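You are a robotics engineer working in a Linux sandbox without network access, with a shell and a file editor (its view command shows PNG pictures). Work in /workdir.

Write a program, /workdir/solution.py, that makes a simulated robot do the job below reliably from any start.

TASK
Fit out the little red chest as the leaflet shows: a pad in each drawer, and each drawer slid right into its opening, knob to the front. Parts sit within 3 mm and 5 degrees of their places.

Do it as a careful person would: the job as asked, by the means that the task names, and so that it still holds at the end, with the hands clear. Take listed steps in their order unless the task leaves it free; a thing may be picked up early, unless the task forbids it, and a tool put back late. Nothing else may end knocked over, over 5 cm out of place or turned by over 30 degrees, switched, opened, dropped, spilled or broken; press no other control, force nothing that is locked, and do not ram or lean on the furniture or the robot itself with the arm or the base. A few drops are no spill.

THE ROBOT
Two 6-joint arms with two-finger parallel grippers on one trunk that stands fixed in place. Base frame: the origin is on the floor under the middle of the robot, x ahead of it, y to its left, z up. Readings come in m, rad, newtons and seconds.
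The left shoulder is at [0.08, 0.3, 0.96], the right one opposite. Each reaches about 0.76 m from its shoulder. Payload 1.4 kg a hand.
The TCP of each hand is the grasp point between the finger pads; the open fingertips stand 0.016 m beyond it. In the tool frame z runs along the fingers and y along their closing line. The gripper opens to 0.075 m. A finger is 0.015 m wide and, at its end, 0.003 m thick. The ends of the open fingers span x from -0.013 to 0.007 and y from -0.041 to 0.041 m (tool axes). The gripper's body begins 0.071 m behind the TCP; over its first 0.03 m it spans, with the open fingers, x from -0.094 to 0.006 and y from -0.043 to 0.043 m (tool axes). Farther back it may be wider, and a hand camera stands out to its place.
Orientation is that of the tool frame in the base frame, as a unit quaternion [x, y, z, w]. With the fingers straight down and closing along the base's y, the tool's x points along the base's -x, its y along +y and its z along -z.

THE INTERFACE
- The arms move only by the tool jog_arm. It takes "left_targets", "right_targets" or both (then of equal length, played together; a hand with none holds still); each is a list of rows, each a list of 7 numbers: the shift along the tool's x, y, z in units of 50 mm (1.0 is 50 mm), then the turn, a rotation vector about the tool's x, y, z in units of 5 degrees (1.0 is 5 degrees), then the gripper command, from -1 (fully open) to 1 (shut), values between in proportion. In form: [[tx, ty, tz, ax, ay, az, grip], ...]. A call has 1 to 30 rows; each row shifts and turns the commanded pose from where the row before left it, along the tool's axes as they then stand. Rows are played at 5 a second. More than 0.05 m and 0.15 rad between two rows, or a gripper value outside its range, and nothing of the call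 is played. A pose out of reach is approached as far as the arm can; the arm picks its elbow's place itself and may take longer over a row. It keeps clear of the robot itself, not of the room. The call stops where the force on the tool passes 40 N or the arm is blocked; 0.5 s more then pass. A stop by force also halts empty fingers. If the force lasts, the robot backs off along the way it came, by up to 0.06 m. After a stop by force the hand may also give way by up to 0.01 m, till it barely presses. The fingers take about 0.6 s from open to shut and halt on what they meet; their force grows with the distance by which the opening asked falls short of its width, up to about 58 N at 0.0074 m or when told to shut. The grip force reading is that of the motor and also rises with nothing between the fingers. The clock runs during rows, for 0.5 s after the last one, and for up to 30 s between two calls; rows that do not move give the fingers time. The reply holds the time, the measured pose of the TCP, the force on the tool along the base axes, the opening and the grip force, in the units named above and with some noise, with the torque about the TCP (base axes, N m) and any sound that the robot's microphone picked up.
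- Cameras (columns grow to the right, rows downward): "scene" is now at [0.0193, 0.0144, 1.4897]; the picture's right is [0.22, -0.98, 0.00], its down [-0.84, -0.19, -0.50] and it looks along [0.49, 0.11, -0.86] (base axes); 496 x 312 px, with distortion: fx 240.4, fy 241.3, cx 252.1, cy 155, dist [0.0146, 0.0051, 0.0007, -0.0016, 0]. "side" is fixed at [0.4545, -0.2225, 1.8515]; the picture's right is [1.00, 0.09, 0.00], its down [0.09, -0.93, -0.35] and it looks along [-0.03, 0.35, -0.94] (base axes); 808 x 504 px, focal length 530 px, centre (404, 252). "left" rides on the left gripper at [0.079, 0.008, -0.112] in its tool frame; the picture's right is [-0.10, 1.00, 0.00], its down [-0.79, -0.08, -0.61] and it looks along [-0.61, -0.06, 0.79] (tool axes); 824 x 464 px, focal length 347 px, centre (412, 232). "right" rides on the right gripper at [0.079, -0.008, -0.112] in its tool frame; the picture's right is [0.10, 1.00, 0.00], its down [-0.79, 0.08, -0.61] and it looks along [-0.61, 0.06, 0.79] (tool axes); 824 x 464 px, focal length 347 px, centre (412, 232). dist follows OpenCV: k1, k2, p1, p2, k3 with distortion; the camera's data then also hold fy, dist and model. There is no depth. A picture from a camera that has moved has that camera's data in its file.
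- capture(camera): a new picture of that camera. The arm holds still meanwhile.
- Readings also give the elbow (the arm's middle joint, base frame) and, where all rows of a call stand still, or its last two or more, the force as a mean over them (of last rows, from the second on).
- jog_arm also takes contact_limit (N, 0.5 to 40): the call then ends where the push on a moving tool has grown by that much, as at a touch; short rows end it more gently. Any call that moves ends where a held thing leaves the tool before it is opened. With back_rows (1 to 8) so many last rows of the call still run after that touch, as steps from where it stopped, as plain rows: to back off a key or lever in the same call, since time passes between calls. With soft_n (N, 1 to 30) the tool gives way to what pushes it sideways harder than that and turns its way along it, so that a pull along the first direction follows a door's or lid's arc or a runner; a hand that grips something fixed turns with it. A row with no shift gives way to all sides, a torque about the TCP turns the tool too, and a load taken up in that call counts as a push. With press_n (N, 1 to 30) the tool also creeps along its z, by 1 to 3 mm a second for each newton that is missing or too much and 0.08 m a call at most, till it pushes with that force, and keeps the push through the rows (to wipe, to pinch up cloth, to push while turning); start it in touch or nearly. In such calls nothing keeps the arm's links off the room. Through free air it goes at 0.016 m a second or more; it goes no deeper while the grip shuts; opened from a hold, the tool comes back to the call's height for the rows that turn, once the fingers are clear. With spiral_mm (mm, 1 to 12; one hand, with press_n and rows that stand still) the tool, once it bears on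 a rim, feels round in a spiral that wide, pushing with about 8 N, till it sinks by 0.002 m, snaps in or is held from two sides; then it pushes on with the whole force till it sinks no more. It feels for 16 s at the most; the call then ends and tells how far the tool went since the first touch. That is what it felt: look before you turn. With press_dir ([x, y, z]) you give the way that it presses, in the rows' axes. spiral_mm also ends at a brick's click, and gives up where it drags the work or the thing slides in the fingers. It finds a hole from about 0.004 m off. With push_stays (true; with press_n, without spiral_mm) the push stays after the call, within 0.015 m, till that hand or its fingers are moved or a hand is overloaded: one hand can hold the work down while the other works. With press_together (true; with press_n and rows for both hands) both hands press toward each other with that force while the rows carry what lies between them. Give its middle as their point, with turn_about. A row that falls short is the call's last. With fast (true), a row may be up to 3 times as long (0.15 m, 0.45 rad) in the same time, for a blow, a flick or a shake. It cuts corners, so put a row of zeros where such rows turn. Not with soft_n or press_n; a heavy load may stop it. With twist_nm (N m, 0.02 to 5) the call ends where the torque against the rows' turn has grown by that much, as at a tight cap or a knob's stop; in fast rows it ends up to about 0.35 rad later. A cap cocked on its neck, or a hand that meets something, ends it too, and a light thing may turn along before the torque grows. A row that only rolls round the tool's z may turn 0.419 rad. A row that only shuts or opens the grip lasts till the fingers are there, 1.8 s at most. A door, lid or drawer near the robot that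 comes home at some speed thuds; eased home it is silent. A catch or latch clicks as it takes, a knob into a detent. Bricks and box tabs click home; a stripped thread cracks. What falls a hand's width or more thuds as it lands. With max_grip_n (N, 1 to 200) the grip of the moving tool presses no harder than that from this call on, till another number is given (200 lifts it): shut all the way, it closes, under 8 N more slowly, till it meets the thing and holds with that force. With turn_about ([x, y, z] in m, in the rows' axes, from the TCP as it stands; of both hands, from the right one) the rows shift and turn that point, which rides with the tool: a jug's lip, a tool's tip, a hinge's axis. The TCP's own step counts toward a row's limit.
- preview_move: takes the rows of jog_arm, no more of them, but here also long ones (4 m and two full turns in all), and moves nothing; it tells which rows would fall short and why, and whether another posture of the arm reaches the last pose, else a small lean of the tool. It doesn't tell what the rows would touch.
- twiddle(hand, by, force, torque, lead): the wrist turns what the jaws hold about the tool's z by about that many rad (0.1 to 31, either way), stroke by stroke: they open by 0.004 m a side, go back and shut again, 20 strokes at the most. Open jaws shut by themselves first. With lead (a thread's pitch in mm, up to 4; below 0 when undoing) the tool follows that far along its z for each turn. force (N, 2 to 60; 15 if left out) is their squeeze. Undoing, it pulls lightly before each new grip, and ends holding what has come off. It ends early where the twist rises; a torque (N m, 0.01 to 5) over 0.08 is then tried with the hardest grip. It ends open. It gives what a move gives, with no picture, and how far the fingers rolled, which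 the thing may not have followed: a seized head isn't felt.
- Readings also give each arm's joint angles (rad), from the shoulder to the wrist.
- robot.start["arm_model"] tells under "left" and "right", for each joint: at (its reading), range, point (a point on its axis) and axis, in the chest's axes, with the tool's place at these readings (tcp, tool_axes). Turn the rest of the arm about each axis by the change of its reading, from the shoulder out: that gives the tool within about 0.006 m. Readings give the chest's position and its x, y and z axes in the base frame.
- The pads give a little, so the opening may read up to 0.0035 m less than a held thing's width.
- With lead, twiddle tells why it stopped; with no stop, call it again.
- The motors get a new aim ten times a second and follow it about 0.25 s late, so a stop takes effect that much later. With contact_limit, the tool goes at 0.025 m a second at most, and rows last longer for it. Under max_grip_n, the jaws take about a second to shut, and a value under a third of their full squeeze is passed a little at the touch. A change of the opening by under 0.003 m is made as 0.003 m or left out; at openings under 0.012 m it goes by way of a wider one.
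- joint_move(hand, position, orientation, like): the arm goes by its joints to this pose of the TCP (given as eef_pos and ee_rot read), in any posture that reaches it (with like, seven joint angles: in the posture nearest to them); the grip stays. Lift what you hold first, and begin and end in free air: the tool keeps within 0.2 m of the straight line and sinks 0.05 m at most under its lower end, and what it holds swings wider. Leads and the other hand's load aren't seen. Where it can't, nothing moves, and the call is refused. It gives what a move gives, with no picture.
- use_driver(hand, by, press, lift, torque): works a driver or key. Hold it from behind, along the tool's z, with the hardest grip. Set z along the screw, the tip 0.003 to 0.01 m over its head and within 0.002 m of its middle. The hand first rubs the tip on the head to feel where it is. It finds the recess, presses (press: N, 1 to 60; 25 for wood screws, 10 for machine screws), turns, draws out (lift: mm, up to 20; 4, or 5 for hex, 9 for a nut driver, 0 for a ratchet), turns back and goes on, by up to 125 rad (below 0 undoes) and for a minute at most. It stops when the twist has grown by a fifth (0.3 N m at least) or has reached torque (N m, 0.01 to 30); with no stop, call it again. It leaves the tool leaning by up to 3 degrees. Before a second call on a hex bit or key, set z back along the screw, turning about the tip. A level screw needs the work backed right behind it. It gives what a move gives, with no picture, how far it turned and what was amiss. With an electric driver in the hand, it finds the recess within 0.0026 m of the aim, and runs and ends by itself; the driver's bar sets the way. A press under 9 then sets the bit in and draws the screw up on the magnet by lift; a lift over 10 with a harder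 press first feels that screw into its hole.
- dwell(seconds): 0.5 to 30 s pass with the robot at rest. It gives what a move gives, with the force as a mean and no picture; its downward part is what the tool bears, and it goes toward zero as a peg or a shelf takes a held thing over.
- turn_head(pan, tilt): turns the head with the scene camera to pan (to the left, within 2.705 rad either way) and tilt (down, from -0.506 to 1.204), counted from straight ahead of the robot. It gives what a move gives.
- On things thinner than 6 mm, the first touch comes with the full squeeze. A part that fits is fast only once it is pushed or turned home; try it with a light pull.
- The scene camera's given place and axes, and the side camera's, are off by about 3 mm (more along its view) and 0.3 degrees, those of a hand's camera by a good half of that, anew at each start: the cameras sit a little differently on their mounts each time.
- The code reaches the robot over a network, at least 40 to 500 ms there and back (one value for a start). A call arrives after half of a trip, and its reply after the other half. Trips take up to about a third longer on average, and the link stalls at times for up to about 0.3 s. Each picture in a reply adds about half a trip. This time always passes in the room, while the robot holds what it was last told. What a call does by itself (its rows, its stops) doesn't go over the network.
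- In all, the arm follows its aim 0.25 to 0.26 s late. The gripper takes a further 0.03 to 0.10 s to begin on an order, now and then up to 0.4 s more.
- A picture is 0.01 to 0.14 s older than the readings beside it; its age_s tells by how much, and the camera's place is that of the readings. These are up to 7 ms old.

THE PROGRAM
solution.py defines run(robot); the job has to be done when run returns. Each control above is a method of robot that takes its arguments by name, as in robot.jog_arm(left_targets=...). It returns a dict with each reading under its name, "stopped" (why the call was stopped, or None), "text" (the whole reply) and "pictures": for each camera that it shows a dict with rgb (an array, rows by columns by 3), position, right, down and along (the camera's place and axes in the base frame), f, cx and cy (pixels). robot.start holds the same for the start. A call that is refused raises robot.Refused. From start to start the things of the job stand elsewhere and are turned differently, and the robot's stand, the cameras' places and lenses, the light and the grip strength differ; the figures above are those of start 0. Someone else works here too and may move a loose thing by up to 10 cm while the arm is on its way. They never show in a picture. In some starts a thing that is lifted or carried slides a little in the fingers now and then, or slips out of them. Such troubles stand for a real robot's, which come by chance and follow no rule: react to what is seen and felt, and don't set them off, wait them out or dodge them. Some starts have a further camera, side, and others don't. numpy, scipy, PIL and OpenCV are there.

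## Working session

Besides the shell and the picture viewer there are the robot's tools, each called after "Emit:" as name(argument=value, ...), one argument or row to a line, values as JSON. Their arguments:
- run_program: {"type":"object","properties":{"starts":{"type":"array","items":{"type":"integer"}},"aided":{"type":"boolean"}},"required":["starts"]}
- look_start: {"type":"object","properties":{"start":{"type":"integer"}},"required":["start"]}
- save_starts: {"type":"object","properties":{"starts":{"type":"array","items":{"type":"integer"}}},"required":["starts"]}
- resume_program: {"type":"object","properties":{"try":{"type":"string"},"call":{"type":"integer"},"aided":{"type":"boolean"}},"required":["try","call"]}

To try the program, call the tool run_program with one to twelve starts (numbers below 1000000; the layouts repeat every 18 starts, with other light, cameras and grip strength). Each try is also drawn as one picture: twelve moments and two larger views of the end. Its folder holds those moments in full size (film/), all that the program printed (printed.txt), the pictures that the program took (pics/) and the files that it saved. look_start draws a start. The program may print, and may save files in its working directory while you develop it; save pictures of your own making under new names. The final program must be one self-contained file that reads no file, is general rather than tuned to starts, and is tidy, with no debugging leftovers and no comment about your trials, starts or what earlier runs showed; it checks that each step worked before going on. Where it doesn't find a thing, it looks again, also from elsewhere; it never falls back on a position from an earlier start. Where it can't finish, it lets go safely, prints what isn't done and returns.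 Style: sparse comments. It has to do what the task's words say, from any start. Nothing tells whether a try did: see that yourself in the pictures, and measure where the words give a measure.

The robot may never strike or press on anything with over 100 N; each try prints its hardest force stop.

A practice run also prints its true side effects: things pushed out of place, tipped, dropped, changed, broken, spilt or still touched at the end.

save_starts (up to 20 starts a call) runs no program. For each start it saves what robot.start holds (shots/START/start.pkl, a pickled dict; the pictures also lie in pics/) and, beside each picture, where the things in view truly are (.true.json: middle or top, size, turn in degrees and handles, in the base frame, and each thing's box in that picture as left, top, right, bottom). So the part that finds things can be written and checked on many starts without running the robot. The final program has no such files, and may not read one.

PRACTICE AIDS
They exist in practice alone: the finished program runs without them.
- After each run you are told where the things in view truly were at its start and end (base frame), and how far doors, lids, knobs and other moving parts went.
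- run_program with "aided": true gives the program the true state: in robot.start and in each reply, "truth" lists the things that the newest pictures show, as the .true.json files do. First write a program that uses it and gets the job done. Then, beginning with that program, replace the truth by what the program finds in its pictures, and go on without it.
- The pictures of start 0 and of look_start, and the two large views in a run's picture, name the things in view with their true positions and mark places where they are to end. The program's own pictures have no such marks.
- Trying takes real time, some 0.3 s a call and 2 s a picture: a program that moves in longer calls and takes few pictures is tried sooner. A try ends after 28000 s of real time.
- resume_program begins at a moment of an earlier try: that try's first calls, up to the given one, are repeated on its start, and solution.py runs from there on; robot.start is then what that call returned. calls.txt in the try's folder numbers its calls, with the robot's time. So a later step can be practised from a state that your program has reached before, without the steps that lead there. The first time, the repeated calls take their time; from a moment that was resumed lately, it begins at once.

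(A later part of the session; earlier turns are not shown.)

```bash
cd /workdir; ls -la . src dev; wc -l src/*.py dev/*.py
```

```text
.:
total 40
drwxr-xr-x  8 agent agent 4096 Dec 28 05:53 .
drwxr-xr-x 22 root  root  4096 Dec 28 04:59 ..
drwxr-xr-x  3 agent agent 4096 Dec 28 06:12 dev
drwxr-xr-x  2 agent agent 4096 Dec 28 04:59 pics
drwxr-xr-x 34 agent agent 4096 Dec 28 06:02 runs
drwxr-xr-x 20 agent agent 4096 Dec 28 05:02 shots
-rw-r--r--  1 agent agent 3820 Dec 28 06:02 solution.py
drwxr-xr-x  2 agent agent 4096 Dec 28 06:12 src
drwxr-xr-x  3 agent agent 4096 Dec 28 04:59 start0

dev:
total 17296
drwxr-xr-x 3 agent agent    4096 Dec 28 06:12 .
drwxr-xr-x 8 agent agent    4096 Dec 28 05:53 ..
drwxr-xr-x 2 agent agent    4096 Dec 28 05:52 __pycache__
-rw-r--r-- 1 agent agent 2067636 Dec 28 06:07 a.png
-rw-r--r-- 1 agent agent     479 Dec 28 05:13 chk.py
-rw-r--r-- 1 agent agent    1970 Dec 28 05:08 dims0.py
-rw-r--r-- 1 agent agent    1167 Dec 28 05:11 fing.py
-rw-r--r-- 1 agent agent  139997 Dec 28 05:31 fits.pkl
-rw-r--r-- 1 agent agent    1769 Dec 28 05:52 harness.py
-rw-r--r-- 1 agent agent    2275 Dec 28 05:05 kin.py
-rw-r--r-- 1 agent agent   27164 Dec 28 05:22 kinds.pkl
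-rw-r--r-- 1 agent agent    1711 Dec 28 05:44 layouts.py
-rw-r--r-- 1 agent agent    1378 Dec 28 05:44 lib.py
-rw-r--r-- 1 agent agent    3013 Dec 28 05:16 mot.py
-rw-r--r-- 1 agent agent 4391414 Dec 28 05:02 scenes.png
-rw-r--r-- 1 agent agent     681 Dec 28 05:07 sheet.py
-rw-r--r-- 1 agent agent     713 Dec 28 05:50 sheet2.py
-rw-r--r-- 1 agent agent 3732583 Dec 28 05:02 side0.png
-rw-r--r-- 1 agent agent 3504577 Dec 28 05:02 side1.png
-rw-r--r-- 1 agent agent 3723484 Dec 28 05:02 side2.png
-rw-r--r-- 1 agent agent     608 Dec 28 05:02 summ.py
-rw-r--r-- 1 agent agent     451 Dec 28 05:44 t1.py
-rw-r--r-- 1 agent agent    2087 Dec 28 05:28 t_cal.py
-rw-r--r-- 1 agent agent     801 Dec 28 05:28 t_cal2.py
-rw-r--r-- 1 agent agent    1201 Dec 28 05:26 t_fit.py
-rw-r--r-- 1 agent agent     870 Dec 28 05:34 t_fric.py
-rw-r--r-- 1 agent agent    1131 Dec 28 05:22 t_hand.py
-rw-r--r-- 1 agent agent    1710 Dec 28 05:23 t_hand2.py
-rw-r--r-- 1 agent agent    1071 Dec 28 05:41 t_kal.py
-rw-r--r-- 1 agent agent    2597 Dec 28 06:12 t_plan.py
-rw-r--r-- 1 agent agent    1296 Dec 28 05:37 t_scene.py
-rw-r--r-- 1 agent agent     870 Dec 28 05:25 t_step.py
-rw-r--r-- 1 agent agent     793 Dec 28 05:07 zoom.py

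src:
total 100
drwxr-xr-x 2 agent agent  4096 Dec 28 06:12 .
drwxr-xr-x 8 agent agent  4096 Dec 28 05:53 ..
-rw-r--r-- 1 agent agent  2555 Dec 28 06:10 a_geometry.py
-rw-r--r-- 1 agent agent  5279 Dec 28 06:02 b_shapes.py
-rw-r--r-- 1 agent agent 15790 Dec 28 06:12 c_view.py
-rw-r--r-- 1 agent agent 11462 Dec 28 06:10 d_arm.py
-rw-r--r-- 1 agent agent  6713 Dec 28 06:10 e_world.py
-rw-r--r-- 1 agent agent  4280 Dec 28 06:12 f_motions.py
-rw-r--r-- 1 agent agent  9701 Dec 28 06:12 g_observer.py
-rw-r--r-- 1 agent agent  6941 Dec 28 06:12 h_handler.py
-rw-r--r-- 1 agent agent 14547 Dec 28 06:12 i_fitter.py
   100 src/a_geometry.py
   106 src/b_shapes.py
   305 src/c_view.py
   233 src/d_arm.py
   139 src/e_world.py
    89 src/f_motions.py
   180 src/g_observer.py
   150 src/h_handler.py
   271 src/i_fitter.py
    10 dev/chk.py
    28 dev/dims0.py
    17 dev/fing.py
    40 dev/harness.py
    46 dev/kin.py
    26 dev/layouts.py
    24 dev/lib.py
    58 dev/mot.py
    14 dev/sheet.py
    12 dev/sheet2.py
    10 dev/summ.py
     6 dev/t1.py
    34 dev/t_cal.py
    18 dev/t_cal2.py
    20 dev/t_fit.py
    15 dev/t_fric.py
    22 dev/t_hand.py
    33 dev/t_hand2.py
    19 dev/t_kal.py
    42 dev/t_plan.py
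    20 dev/t_scene.py
    13 dev/t_step.py
    12 dev/zoom.py
  2112 total
```

```bash
cd /workdir; cat src/a_*.py src/b_*.py src/c_*.py
```

```text
"""Fits out the drawer chest: a pad into each drawer, each drawer into its opening.

The head camera maps the table. A hand camera measures each part against its known shape just
before it is handled, so that the arm's own errors drop out. The chest is pushed round if its
front can't be reached. Frames of things: origin under the middle, y from front to back, z up.
"""
import contextlib
import functools
import itertools

import cv2
import numpy as np
from scipy.spatial import cKDTree
from scipy.spatial.transform import Rotation

TABLE = 0.74
SIDE = {"left": 1.0, "right": -1.0}
UP = np.array([0.0, 0.0, 1.0])


# ---------------------------------------------------------------- poses

def pose(R=np.eye(3), p=(0.0, 0.0, 0.0)):
    T = np.zeros(np.broadcast_shapes(np.shape(R)[:-2], np.shape(p)[:-1]) + (4, 4))
    T[..., :3, :3], T[..., :3, 3], T[..., 3, 3] = R, p, 1
    return T


def shift(x=0.0, y=0.0, z=0.0):
    return pose(p=np.stack(np.broadcast_arrays(x, y, z), -1))


def about(axis, angle):
    T = pose(p=np.zeros(np.shape(angle) + (3,)))
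    i, j = (axis + 1) % 3, (axis + 2) % 3
    T[..., i, i] = T[..., j, j] = np.cos(angle)
    T[..., j, i], T[..., i, j] = np.sin(angle), -np.sin(angle)
    return T


rx, ry, rz = (functools.partial(about, axis) for axis in range(3))


def inv(T):
    R = np.swapaxes(T[..., :3, :3], -1, -2)
    return pose(R, -(R @ T[..., :3, 3:])[..., 0])


def apply(T, points):
    return np.asarray(points) @ np.swapaxes(T[..., :3, :3], -1, -2) + T[..., None, :3, 3]


def rotvec(T):
    return Rotation.from_matrix(T[..., :3, :3]).as_rotvec()


def from_vector(v):
    return pose(Rotation.from_rotvec(v[3:]).as_matrix(), v[:3])


def to_vector(T):
    return np.concatenate([T[..., :3, 3], rotvec(T)], -1)


def on_table(x, y, yaw):
    return shift(x, y, TABLE) @ rz(yaw)


def yaw_of(T):
    return np.arctan2(T[..., 1, 0] - T[..., 0, 1], T[..., 0, 0] + T[..., 1, 1])


def flat(T):
    return on_table(T[0, 3], T[1, 3], yaw_of(T))


def turned(T):
    return T @ rz(np.pi)


def raised(T, height):
    return shift(z=height) @ T


def facing(T, like):
    return turned(T) if T[:3, 1] @ like[:3, 1] < 0 else T


def wrap(a):
    return (a + np.pi) % (2 * np.pi) - np.pi


def gap(A, B):
    """Distance and angle between two poses."""
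    cos = ((A[..., :3, :3] * B[..., :3, :3]).sum((-1, -2)) - 1) / 2
    return np.linalg.norm(A[..., :3, 3] - B[..., :3, 3], axis=-1), np.arccos(np.clip(cos, -1, 1))


def grid(*axes):
    return np.stack(np.meshgrid(*axes, indexing="ij"), -1).reshape(-1, len(axes))

# ---------------------------------------------------------------- shapes

# Colours of top and side faces, relative to the grey of the table top.
COLOURS = {
    "red": ((0.94, 0.56, 0.59), (0.36, 0.03, 0.06)), "gold": ((1.5, 1.2, 0.55), (0.62, 0.47, 0.06)),
    "teal": ((0.9, 1.43, 1.33), (0.28, 0.68, 0.58)), "yellow": ((1.6, 1.52, 1.04), (0.79, 0.7, 0.26)),
    "pink": ((1.72, 1.31, 1.46), (0.84, 0.5, 0.58)), "purple": ((1.4, 1.27, 1.58), (0.63, 0.5, 0.68)),
    "cream": ((1.52, 1.45, 1.3), (0.84, 0.77, 0.66)), "black": ((0.32, 0.31, 0.33), (0.09, 0.08, 0.08)),
    "lining": ((1.35, 1.33, 1.33), (1.16, 1.13, 1.1)),
}
# The leaflet's order: lower left, lower right, upper left, upper right.
DRAWERS = ("teal", "yellow", "pink", "purple")
PADS = ("black", "black", "cream", "cream")
CELL_X, CELL_Z, CELL_HALF, CELL_HEIGHT = 0.03075, (0.020, 0.0555), 0.02875, 0.0315
FRONT = -0.047


class Shape:
    """A thing made of coloured boxes (colour, x0, x1, y0, y1, z0, z1 in mm)."""

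    def __init__(self, half, height, boxes):
        self.half, self.height, self.boxes = np.array(half), height, boxes
        self.colour = np.array([COLOURS[b[0]] for b in boxes])
        limits = np.array([b[1:] for b in boxes]).reshape(-1, 3, 2) / 1000
        self.lo, self.hi = limits.min(2), limits.max(2)
        points, along = [], []
        for box, lo, hi in zip(boxes, self.lo, self.hi):
            for axis in np.flatnonzero(hi - lo > 0.0135):
                spans = list(zip(lo, hi))
                spans[axis] = np.linspace(lo[axis] + 0.003, hi[axis] - 0.003,
                                          int((hi - lo)[axis] / 0.004))
                points.append(grid(*spans))
                along.append(np.tile(np.eye(3)[axis], (len(points[-1]), 1)))
        edges = np.hstack([np.vstack(points), np.vstack(along)])
        edges = edges[np.unique(np.round(edges / 0.001), axis=0, return_index=True)[1]]
        self.edge, self.edge_along = edges[:, :3], edges[:, 3:]


def chest_shape():
    boxes = [("gold", -60.5, 60.5, -44, 44, 0, 16), ("red", -63.5, 63.5, 43, 47, 16, 91)]
    boxes += [("red", x - 2, x + 2, -47, 47, 16, 91) for x in (-61.5, 0, 61.5)]
    boxes += [("red", -63.5, 63.5, -47, 47, z, z + 4) for z in (16, 51.5, 87)]
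    for s in (-1, 1):
        boxes += [("gold", s * 53.8, s * 55.2, -39.2, 39.2, 90, 91.1),
                  ("gold", -55.2, 55.2, s * 37.8, s * 39.2, 90, 91.1)]
    return Shape((0.0635, 0.047), 0.091, boxes)


def drawer_shape(colour):
    boxes = [("lining", -25, 25, -42, 42, 1, 3), (colour, -28, 28, -45, 45, 0, 1),
             ("gold", -5.5, 5.5, -60, -54, 9.5, 20.5), ("gold", -3, 3, -54, -45, 12, 18)]
    for s in (-1, 1):
        boxes += [(colour, s * 25.1, s * 28, -45, 45, 0, 30),
                  (colour, -28, 28, s * 42.1, s * 45, 0, 30),
                  ("lining", s * 25, s * 25.1, -42, 42, 3, 29.9),
                  ("lining", -25, 25, s * 42, s * 42.1, 3, 29.9)]
    return Shape((0.028, 0.045), 0.030, boxes)


def pad_shape(colour, squeeze=1.0):
    if colour == "black":
        boxes = [(colour, -24.2, 24.2, -39.4, 39.4, 1.6, 20.2), (colour, -22.6, 22.6, -41, 41, 1.6, 20.2),
                 (colour, -22.6, 22.6, -39.4, 39.4, 0, 21.8)]
    else:
        boxes = [(colour, -24.5, 24.5, -40.5, 40.5, 0, 13), (colour, -23.5, 23.5, -41.5, 41.5, 0, 13)]
        boxes += [(colour, -23, 23, y - 8.9, y + 8.9, 13, 20.5) for y in (-31.1, -10.4, 10.4, 31.1)]
    return Shape((0.0245 * squeeze, 0.0415), 0.022, [(c, a * squeeze, b * squeeze, *rest) for c, a, b, *rest in boxes])


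# The pads are foam and get narrower in the grip.
IN_HAND = {**{c: c for c in DRAWERS}, **{c: "squeezed " + c for c in PADS}}
SHAPES = {"chest": chest_shape(), **{c: drawer_shape(c) for c in DRAWERS}, **{c: pad_shape(c) for c in PADS},
          **{IN_HAND[c]: pad_shape(c, 0.72) for c in PADS}}


def cast(origin, rays, items):
    """Distance and expected colour along rays, for items given as (kind, pose)."""
    depth = np.full(len(rays), np.inf)
    colour = np.ones((len(rays), 3))
    for kind, T in items:
        shape = SHAPES[kind]
        o = apply(inv(T), origin)[0]
        d = rays @ T[:3, :3] + 1e-12
        a, b = (shape.lo.min(0) - o) / d, (shape.hi.max(0) - o) / d
        near = np.flatnonzero(np.minimum(a, b).max(1) < np.maximum(a, b).min(1))
        d = d[near]
        a, b = (shape.lo - o) / d[:, None], (shape.hi - o) / d[:, None]
        enter = np.minimum(a, b)
        t = enter.max(2)
        t[(t > np.maximum(a, b).min(2)) | (t < 0)] = np.inf
        box = t.argmin(1)
        t = t.min(1)
        hit = np.flatnonzero(t < depth[near])
        axis = enter[hit, box[hit]].argmax(1)
        lit = np.clip(-np.sign(d[hit, axis]) * T[2, axis], 0, 1)[:, None] ** 2
        shade = np.ones(len(hit))
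        if kind == "chest":
            p = o + t[hit, None] * d[hit]
            inside = (abs(p[:, 0]) < 0.06) & (abs(p[:, 1]) < 0.0469) & (abs(p[:, 2] - 0.0535) < 0.034)
            shade[inside] = (0.6 + 0.2 * lit[inside, 0]) * np.exp((FRONT - p[inside, 1]) / 0.04)
            lit[inside] = 0
        top, side = shape.colour[box[hit]].transpose(1, 0, 2)
        depth[near[hit]] = t[hit]
        colour[near[hit]] = (lit * top + (1 - lit) * side) * shade[:, None]
    return depth, colour

# ---------------------------------------------------------------- pictures

# One finger, with y counted outward from its inner face, and the gripper's body (tool frame).
FINGER = np.array([[3, 0, 16], [-9, 0, 16], [3, 2, 16], [-9, 2, 16], [-23, 0, 1], [-54, 0, -43],
                   [-60, 0, -67], [3, 25, -50], [3, 26, -67], [4, 0, -67], [-50, 25, -60]]) / 1000
BODY = grid((-0.094, 0.004), (-0.045, 0.045), (-0.0605, -0.1))
BEAM = grid((-0.05, 0.157), (-0.412, 0.412), (0.8, 0.89))


class View:
    """A picture with its colours taken relative to the table's grey."""

    def __init__(self, picture, camera, solids, spot):
        self.move(camera)
        self.f = np.array([picture["f"], picture.get("fy", picture["f"])])
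        self.centre = np.array([picture["cx"], picture["cy"]]) - 0.5
        rgb = np.asarray(picture["rgb"])[..., :3].astype(np.float32)
        if picture.get("dist") is not None:
            K = np.array([[self.f[0], 0, self.centre[0]], [0, self.f[1], self.centre[1]], [0, 0, 1]])
            rgb = cv2.undistort(rgb, K, np.asarray(picture["dist"], float))
        self.size = rgb.shape[:2]
        self.open = self.beside(solids, 2)
        self.rgb = rgb / self.grey(rgb, spot)
        self.maps = {}

    def move(self, camera):
        self.T, self.origin = camera, camera[:3, 3]

    def beside(self, solids, margin=0):
        """Mask of the pixels that none of these convex solids covers."""
        hidden = np.zeros(self.size, np.uint8)
        for points in solids:
            outline = np.round(np.clip(self.project(points), -9999, 9999)).astype(np.int32)
            cv2.fillConvexPoly(hidden, cv2.convexHull(outline), 1)
        return 1 - cv2.dilate(hidden, np.ones((2 * margin + 1,) * 2, np.uint8)).astype(np.float32)

    def project(self, points):
        local = (points - self.origin) @ self.T[:3, :3]
        return local[..., :2] / np.maximum(local[..., 2:], 0.005) * self.f + self.centre

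    def rays(self, pixels):
        xy = (pixels - self.centre) / self.f
        return np.concatenate([xy, np.ones_like(xy[..., :1])], -1) @ self.T[:3, :3].T

    @staticmethod
    def sample(image, pixels):
        count = pixels.size // 2
        rows = np.zeros((count // 1000 + 1, 1000, 2), np.float32)
        rows.reshape(-1, 2)[:count] = np.clip(pixels.reshape(-1, 2), -9, 9999)
        values = cv2.remap(image, rows, None, cv2.INTER_LINEAR)
        return values.reshape((-1,) + image.shape[2:])[:count].reshape(pixels.shape[:-1] + image.shape[2:])

    def grey(self, rgb, spot):
        steps = np.linspace(-0.16, 0.16, 40)
        pixels = self.project(grid(steps + spot[0], steps + spot[1], [TABLE]))
        values = self.sample(rgb, pixels)[self.sample(self.open, pixels) > 0.99] + 1
        if len(values) < 50:
            values = rgb[self.open > 0][::50] + 1
        logs = np.log(values)
        middle = np.median(logs, 0)
        for _ in range(4):
            off = logs - middle
            light = off.mean(1)
            weight = np.exp(-(light / 0.35) ** 2 - ((off - light[:, None]) ** 2).sum(1) / 0.08 ** 2) + 1e-9
            middle = weight @ logs / weight.sum()
        return np.exp(middle).astype(np.float32)

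    def likeness(self, colour):
        """Picture of how much each pixel looks like that colour, from 0 to 1."""
        if not self.maps:
            rgb = cv2.GaussianBlur(self.rgb, (0, 0), 0.6)
            light = rgb.mean(2)
            tint = (rgb - light[..., None]) / (light[..., None] + 0.15)
            self.maps["base"] = light, tint, np.linalg.norm(tint, axis=2)
        if colour not in self.maps:
            light, tint, strength = self.maps["base"]

            def ramp(value, zero, one):
                return np.clip((value - zero) / (one - zero), 0, 1)

            if colour == "table":
                like = ramp(light, 0.35, 0.55) * ramp(light, 1.45, 1.2) * ramp(strength, 0.075, 0.04)
            elif colour == "black":
                like = ramp(light, 0.62, 0.42) * ramp(strength, 0.25, 0.12)
            elif colour == "lining":
                like = ramp(light, 1.0, 1.3) * ramp(strength, 0.16, 0.07)
            else:
                hue = np.mean(COLOURS[colour], 0).astype(np.float32)
                hue -= hue.mean()
                along = tint @ (hue / np.linalg.norm(hue))
                pure = along - 1.3 * np.sqrt(np.maximum(strength ** 2 - along ** 2, 0))
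                if colour == "cream":
                    like = ramp(pure, 0.02, 0.07) * ramp(along, 0.36, 0.26) * ramp(light, 0.5, 1.0)
                else:
                    full = {"red": 0.3, "gold": 0.4, "yellow": 0.19, "purple": 0.08}.get(colour, 0.14)
                    like = ramp(pure, 0.15 * full, full)
            self.maps[colour] = like.astype(np.float32)
        return self.maps[colour]


def tones(rgb):
    light = rgb.mean(-1, keepdims=True) + 0.15
    return np.log(light[..., 0]), (rgb + 0.15 - light) / light


def edge_matches(view, items, reach):
    """Samples of the first item's edges, with the shifts (px) at which the picture shows such an edge."""
    shape, T = SHAPES[items[0][0]], items[0][1]
    points = apply(T, shape.edge)
    pixels = view.project(points)
    along = view.project(points + 0.001 * shape.edge_along @ T[:3, :3].T) - pixels
    along /= np.linalg.norm(along, axis=1, keepdims=True) + 1e-9
    normal = along[:, ::-1] * (1, -1)
    beside = pixels[:, None] + np.array([[-1.5], [-0.3], [0.3], [1.5]]) * normal[:, None]
    drawn = cast(view.origin, view.rays(beside).reshape(-1, 3), items)[1].reshape(-1, 4, 3)
    keep = (view.sample(view.open, beside).min(1) > 0.99) & (abs(drawn[:, 1] - drawn[:, 2]).max(1) > 0.06)
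    keep &= (abs(drawn[:, 0] - drawn[:, 3]).max(1) > 0.06)
    keep &= cast(view.origin, points - view.origin, items)[0] > 0.998
    points, pixels, normal, along, drawn = (a[keep] for a in (points, pixels, normal, along, drawn))

    steps = np.arange(-reach - 2.25, reach + 2.5, 0.5)
    line = pixels[:, None] + steps[:, None] * normal[:, None]
    shown = sum(view.sample(view.rgb, line + t * along[:, None]) for t in (-2, -1, 0, 1, 2)) / 5
    slope = np.linalg.norm(shown[:, 3:] + shown[:, 2:-1] - shown[:, 1:-2] - shown[:, :-3], axis=2)
    before, peak, after = slope[:, 1:-3], slope[:, 2:-2], slope[:, 3:-1]
    light, tint = tones(shown)
    wanted_light, wanted_tint = tones(drawn[:, [0, 3]])
    slack = 0.07 + 0.45 * np.linalg.norm(wanted_tint, axis=2).max(1, keepdims=True)
    misfit = 0.0
    for i, part in enumerate((slice(0, -7), slice(7, None))):
        misfit += ((tint[:, part] - wanted_tint[:, i, None]) ** 2).sum(2) / slack ** 2
        misfit += (light[:, part] - wanted_light[:, i, None]) ** 2 / 0.9 ** 2
    rise = light[:, 7:] - light[:, :-7] - np.diff(wanted_light)
    contrast = (peak / np.exp(light[:, 3:-4])) ** 2
    strength = np.exp(-misfit - (rise / 0.9) ** 2) * contrast / (contrast + 0.2 ** 2)
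    strength *= (peak > before) & (peak >= after) & (view.sample(view.open, line)[:, 3:-4] > 0.99)
    shifts = steps[3:-4] + 0.25 + 0.25 * (after - before) / np.maximum(2 * peak - before - after, 1e-9)
    best = np.argsort(-strength, axis=1)[:, :2 + reach // 5]
    return points, normal, np.take_along_axis(shifts, best, 1), np.take_along_axis(strength, best, 1)


ROUGH = (0.008, 0.008, 0.006, 0.04, 0.04, 0.08)
NEAR = (0.003, 0.003, 0.003, 0.025, 0.025, 0.03)
LEVEL = (0.006, 0.006, 0.001, 0.005, 0.005, 0.08)
GRIPPED = (0.0015, 0.005, 0.005, 0.08, 0.015, 0.015)
DRAWN = (0.0008, 0.008, 0.0008, 0.008, 0.003, 0.008)
GUESSES = np.random.default_rng(0).normal(size=(2500, 6)) * np.linspace(0, 1.2, 2500)[:, None]


def fit(view, thing, start, others, spread):
    """Pose at which the thing's edges lie on the picture's, the share of them that do, and its scatter.

    spread tells how far off the start may be, along and about the thing's own axes.
    """
    T, middle = start, shift(z=SHAPES[thing.kind].height / 2)
    stiffness = np.diag(1 / np.square(spread))
    scale = view.f[0] / np.linalg.norm(start[:3, 3] - view.origin)
    wide = int(np.clip(2 * scale * max(spread[:3]), 6, 36))
    for reach, guesses, widths in ((wide, GUESSES, (3, 2.2, 1.6, 1.2)), (8, 0.3 * GUESSES[::5], (2, 1.4, 1.0)),
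                                   (3, GUESSES[:1], (1.0, 0.7, 0.6))):
        points, normal, shifts, strength = edge_matches(view, thing.items(T) + others, reach)
        if len(points) < 15:
            return T, 0.0, np.array(spread)
        frame = T @ middle
        axes, pixels = frame[:3, :3].T, view.project(points)
        moves = list(axes) + [np.cross(a, points - frame[:3, 3]) for a in axes]
        J = np.stack([((view.project(points + 1e-4 * m) - pixels) * normal).sum(1) for m in moves], 1) / 1e-4
        drift = to_vector(inv(start @ middle) @ frame)

        def votes(changes, width, part=slice(None)):
            misses = (shifts[part] - (changes @ J[part].T)[..., None]).astype(np.float32) / width
            return strength[part] * np.exp(-0.5 * np.minimum(misses ** 2, 50))

        changes = guesses * spread
        changes = changes[np.argsort(-votes(changes, 3.5, slice(0, None, 3)).max(2).sum(1))[:16]]
        for width in np.repeat(widths, 2):
            vote = votes(changes, width)
            total = vote.sum(2)
            target = (vote * shifts).sum(2) / (total + 1e-9)
            weight = total / (total + 0.3) / (0.8 + width) ** 2
            certainty = (J.T * weight[:, None]) @ J + stiffness
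            changes = np.linalg.solve(certainty, ((weight * target) @ J - stiffness @ drift)[..., None])[..., 0]
        best = np.argmax(vote.max(2).sum(1) - 0.5 * (((changes + drift) / spread) ** 2).sum(1))
        T = frame @ from_vector(changes[best]) @ inv(middle)
    support = np.mean(total[best] / (total[best] + 0.1))
    return T, support, np.sqrt(np.diag(np.linalg.inv(certainty[best])))


# ---------------------------------------------------------------- searching a picture

LEAFLET_LEAN = 0.44
LEAFLET_SIZE = (0.42, 0.293)


def box_probes(half, low, high):
    """Points on a box's sides, and just outside its outline, each with the way it must face."""
    sides, outside = [], []
    for axis, s in itertools.product((0, 1), (-1, 1)):
        normal = s * np.eye(3)[axis]
        for t in np.linspace(-0.8, 0.8, 5):
            foot = normal * half[axis] + t * half[1 - axis] * np.eye(3)[1 - axis]
            sides += [np.r_[foot + UP * (low + (high - low) * h), normal] for h in (0.25, 0.75)]
            outside += [np.r_[foot + 0.006 * normal, normal],
                        np.r_[foot + 0.006 * normal + UP * high, -normal]]
    return np.array(sides), np.array(outside)


def upward(points):
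    return np.hstack([points, np.tile(UP, (len(points), 1))])


def probes(kind):
    """Groups of (colour, weight, points) that tell whether a thing stands at a place."""
    if kind == "leaflet":
        def board(u, v):
            return upward(apply(rx(np.pi / 2 - LEAFLET_LEAN), grid(u, v, [0.0])))
        red = np.vstack([board(np.linspace(0.09, 0.17, 4), np.linspace(0.04, 0.085, 3)),
                         board(np.linspace(-0.185, -0.135, 3), np.linspace(0.155, 0.195, 3))])
        white = np.vstack([board(np.linspace(-0.2, 0.2, 12), [0.008]), board([-0.11, 0.06, 0.2], [0.04, 0.08]),
                           board(np.linspace(0.08, 0.2, 4), [0.27])])
        return [("red", 0.5, red), ("red", -0.5, white), ("lining", 0.5, white),
                ("lining", -0.5, upward(grid(np.linspace(-0.2, 0.2, 12), [-0.012], [0.0])))]
    shape = SHAPES[kind]
    (w, d), h = shape.half, shape.height
    sides, outside = box_probes(shape.half, 0.016 * (kind == "chest"), h)
    top = upward(grid(np.linspace(-w, w, 4) * 0.8, np.linspace(-d, d, 6) * 0.85, [h]))
    if kind in DRAWERS:
        rim = upward(np.vstack([grid((0.0015 - w, w - 0.0015), np.linspace(-d, d, 8) * 0.9, [h]),
                                grid(np.linspace(-w, w, 5) * 0.9, (0.0015 - d, d - 0.0015), [h])]))
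        inner = top * (0.7, 0.8, 1, 1, 1, 1)
        return [(kind, 1.0, np.vstack([rim, sides])), (kind, -0.6, inner), (kind, -0.5, outside),
                ("table", 0.15, outside), ("lining", 0.2, inner)]
    colour = "red" if kind == "chest" else kind
    return [(colour, 0.75, np.vstack([top, sides])), (colour, -0.6, outside), ("table", 0.35, outside)]


PROBES = {kind: probes(kind) for kind in ("chest", "leaflet", *DRAWERS, *PADS)}


def rate(view, kind, places, visible):
    """How well the picture shows the thing at each place (x, y, yaw)."""
    c, s = np.cos(places[:, 2:]), np.sin(places[:, 2:])
    total = np.zeros(len(places))
    for colour, weight, probe in PROBES[kind]:
        x, y, z, nx, ny, nz = probe.T
        points = np.stack([c * x - s * y + places[:, :1], s * x + c * y + places[:, 1:2], z + TABLE + 0 * c], -1)
        sight = view.origin - points
        facing = (c * nx - s * ny) * sight[..., 0] + (s * nx + c * ny) * sight[..., 1] + nz * sight[..., 2]
        facing = np.clip(3 * facing / np.linalg.norm(sight, axis=-1), 0, 1)
        pixels = view.project(points)
        seen = facing * view.sample(visible, pixels)
        count = np.maximum(seen.sum(1), (0.55 if weight > 0 else 0.2) * facing.sum(1) + 1e-6)
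        total += weight * (seen * view.sample(view.likeness(colour), pixels)).sum(1) / count
    return total


def search(view, kind, spots, visible, count):
    """The best places for the thing among the spots (x, y), as (score, pose), best first."""
    colour, _, probe = PROBES[kind][0]
    shown = view.likeness(colour) * visible
    if kind == "leaflet":
        yaws = np.arange(0, 2 * np.pi, 0.15)
    else:
        ring = np.vstack([grid(*[np.linspace(-0.6, 0.6, 7) * SHAPES[kind].half.max()] * 2, [0.0])])
        around = np.c_[spots, np.full(len(spots), TABLE + SHAPES[kind].height)][:, None] + ring
        spots = spots[view.sample(shown, view.project(around)).mean(1) > (0.04 if kind in DRAWERS else 0.2)]
        yaws = np.arange(0, np.pi, np.pi / 10)
    if not len(spots):
        return []
    places = np.array([(x, y, yaw) for x, y in spots for yaw in yaws])
    scores = np.concatenate([rate(view, kind, part, visible)
                             for part in np.array_split(places, len(places) // 2000 + 1)])
    found = []
    steps = grid(*[(-1, 0, 1)] * 3) * (1, 1, 4 if kind == "leaflet" else 20)
    while len(found) < count and scores.max() > 0.25:
        best = places[scores.argmax()]
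        scores[(np.linalg.norm(places[:, :2] - best[:2], axis=1) < 0.03)
               & (abs(np.sin(places[:, 2] - best[2])) < 0.7)] = 0
        for size in (0.005, 0.005, 0.003, 0.002, 0.001):
            rated = rate(view, kind, best + size * steps, visible)
            best = best + size * steps[rated.argmax()]
        found.append((rated.max(), on_table(*best)))
    return sorted(found, key=lambda f: -f[0])


def knob_lead(view, drawer, others):
    """How much more the picture speaks for the knob at the drawer's front than at its back."""
    def evidence(T):
        points = apply(T, grid((-0.003, 0, 0.003), (-0.0585, -0.0555), (0.0195,)))
        pixels = view.project(points)
        seen = cast(view.origin, points - view.origin, drawer.items(T) + others)[0] > 0.97
        return np.mean(seen * view.sample(view.open, pixels) * (view.sample(view.likeness("gold"), pixels) - 0.2))

    return evidence(drawer.T) - evidence(turned(drawer.T))


def locate(view, thing, spots, visible, others, spread):
    """The thing's pose, if the picture shows it at one of the spots."""
    best, found = 0.85, None
    for score, start in search(view, thing.kind, spots, visible, 5):
        T, support, _ = fit(view, thing, start, others, spread)
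        if score + support > best:
            best, found = score + support, T
    return found
```

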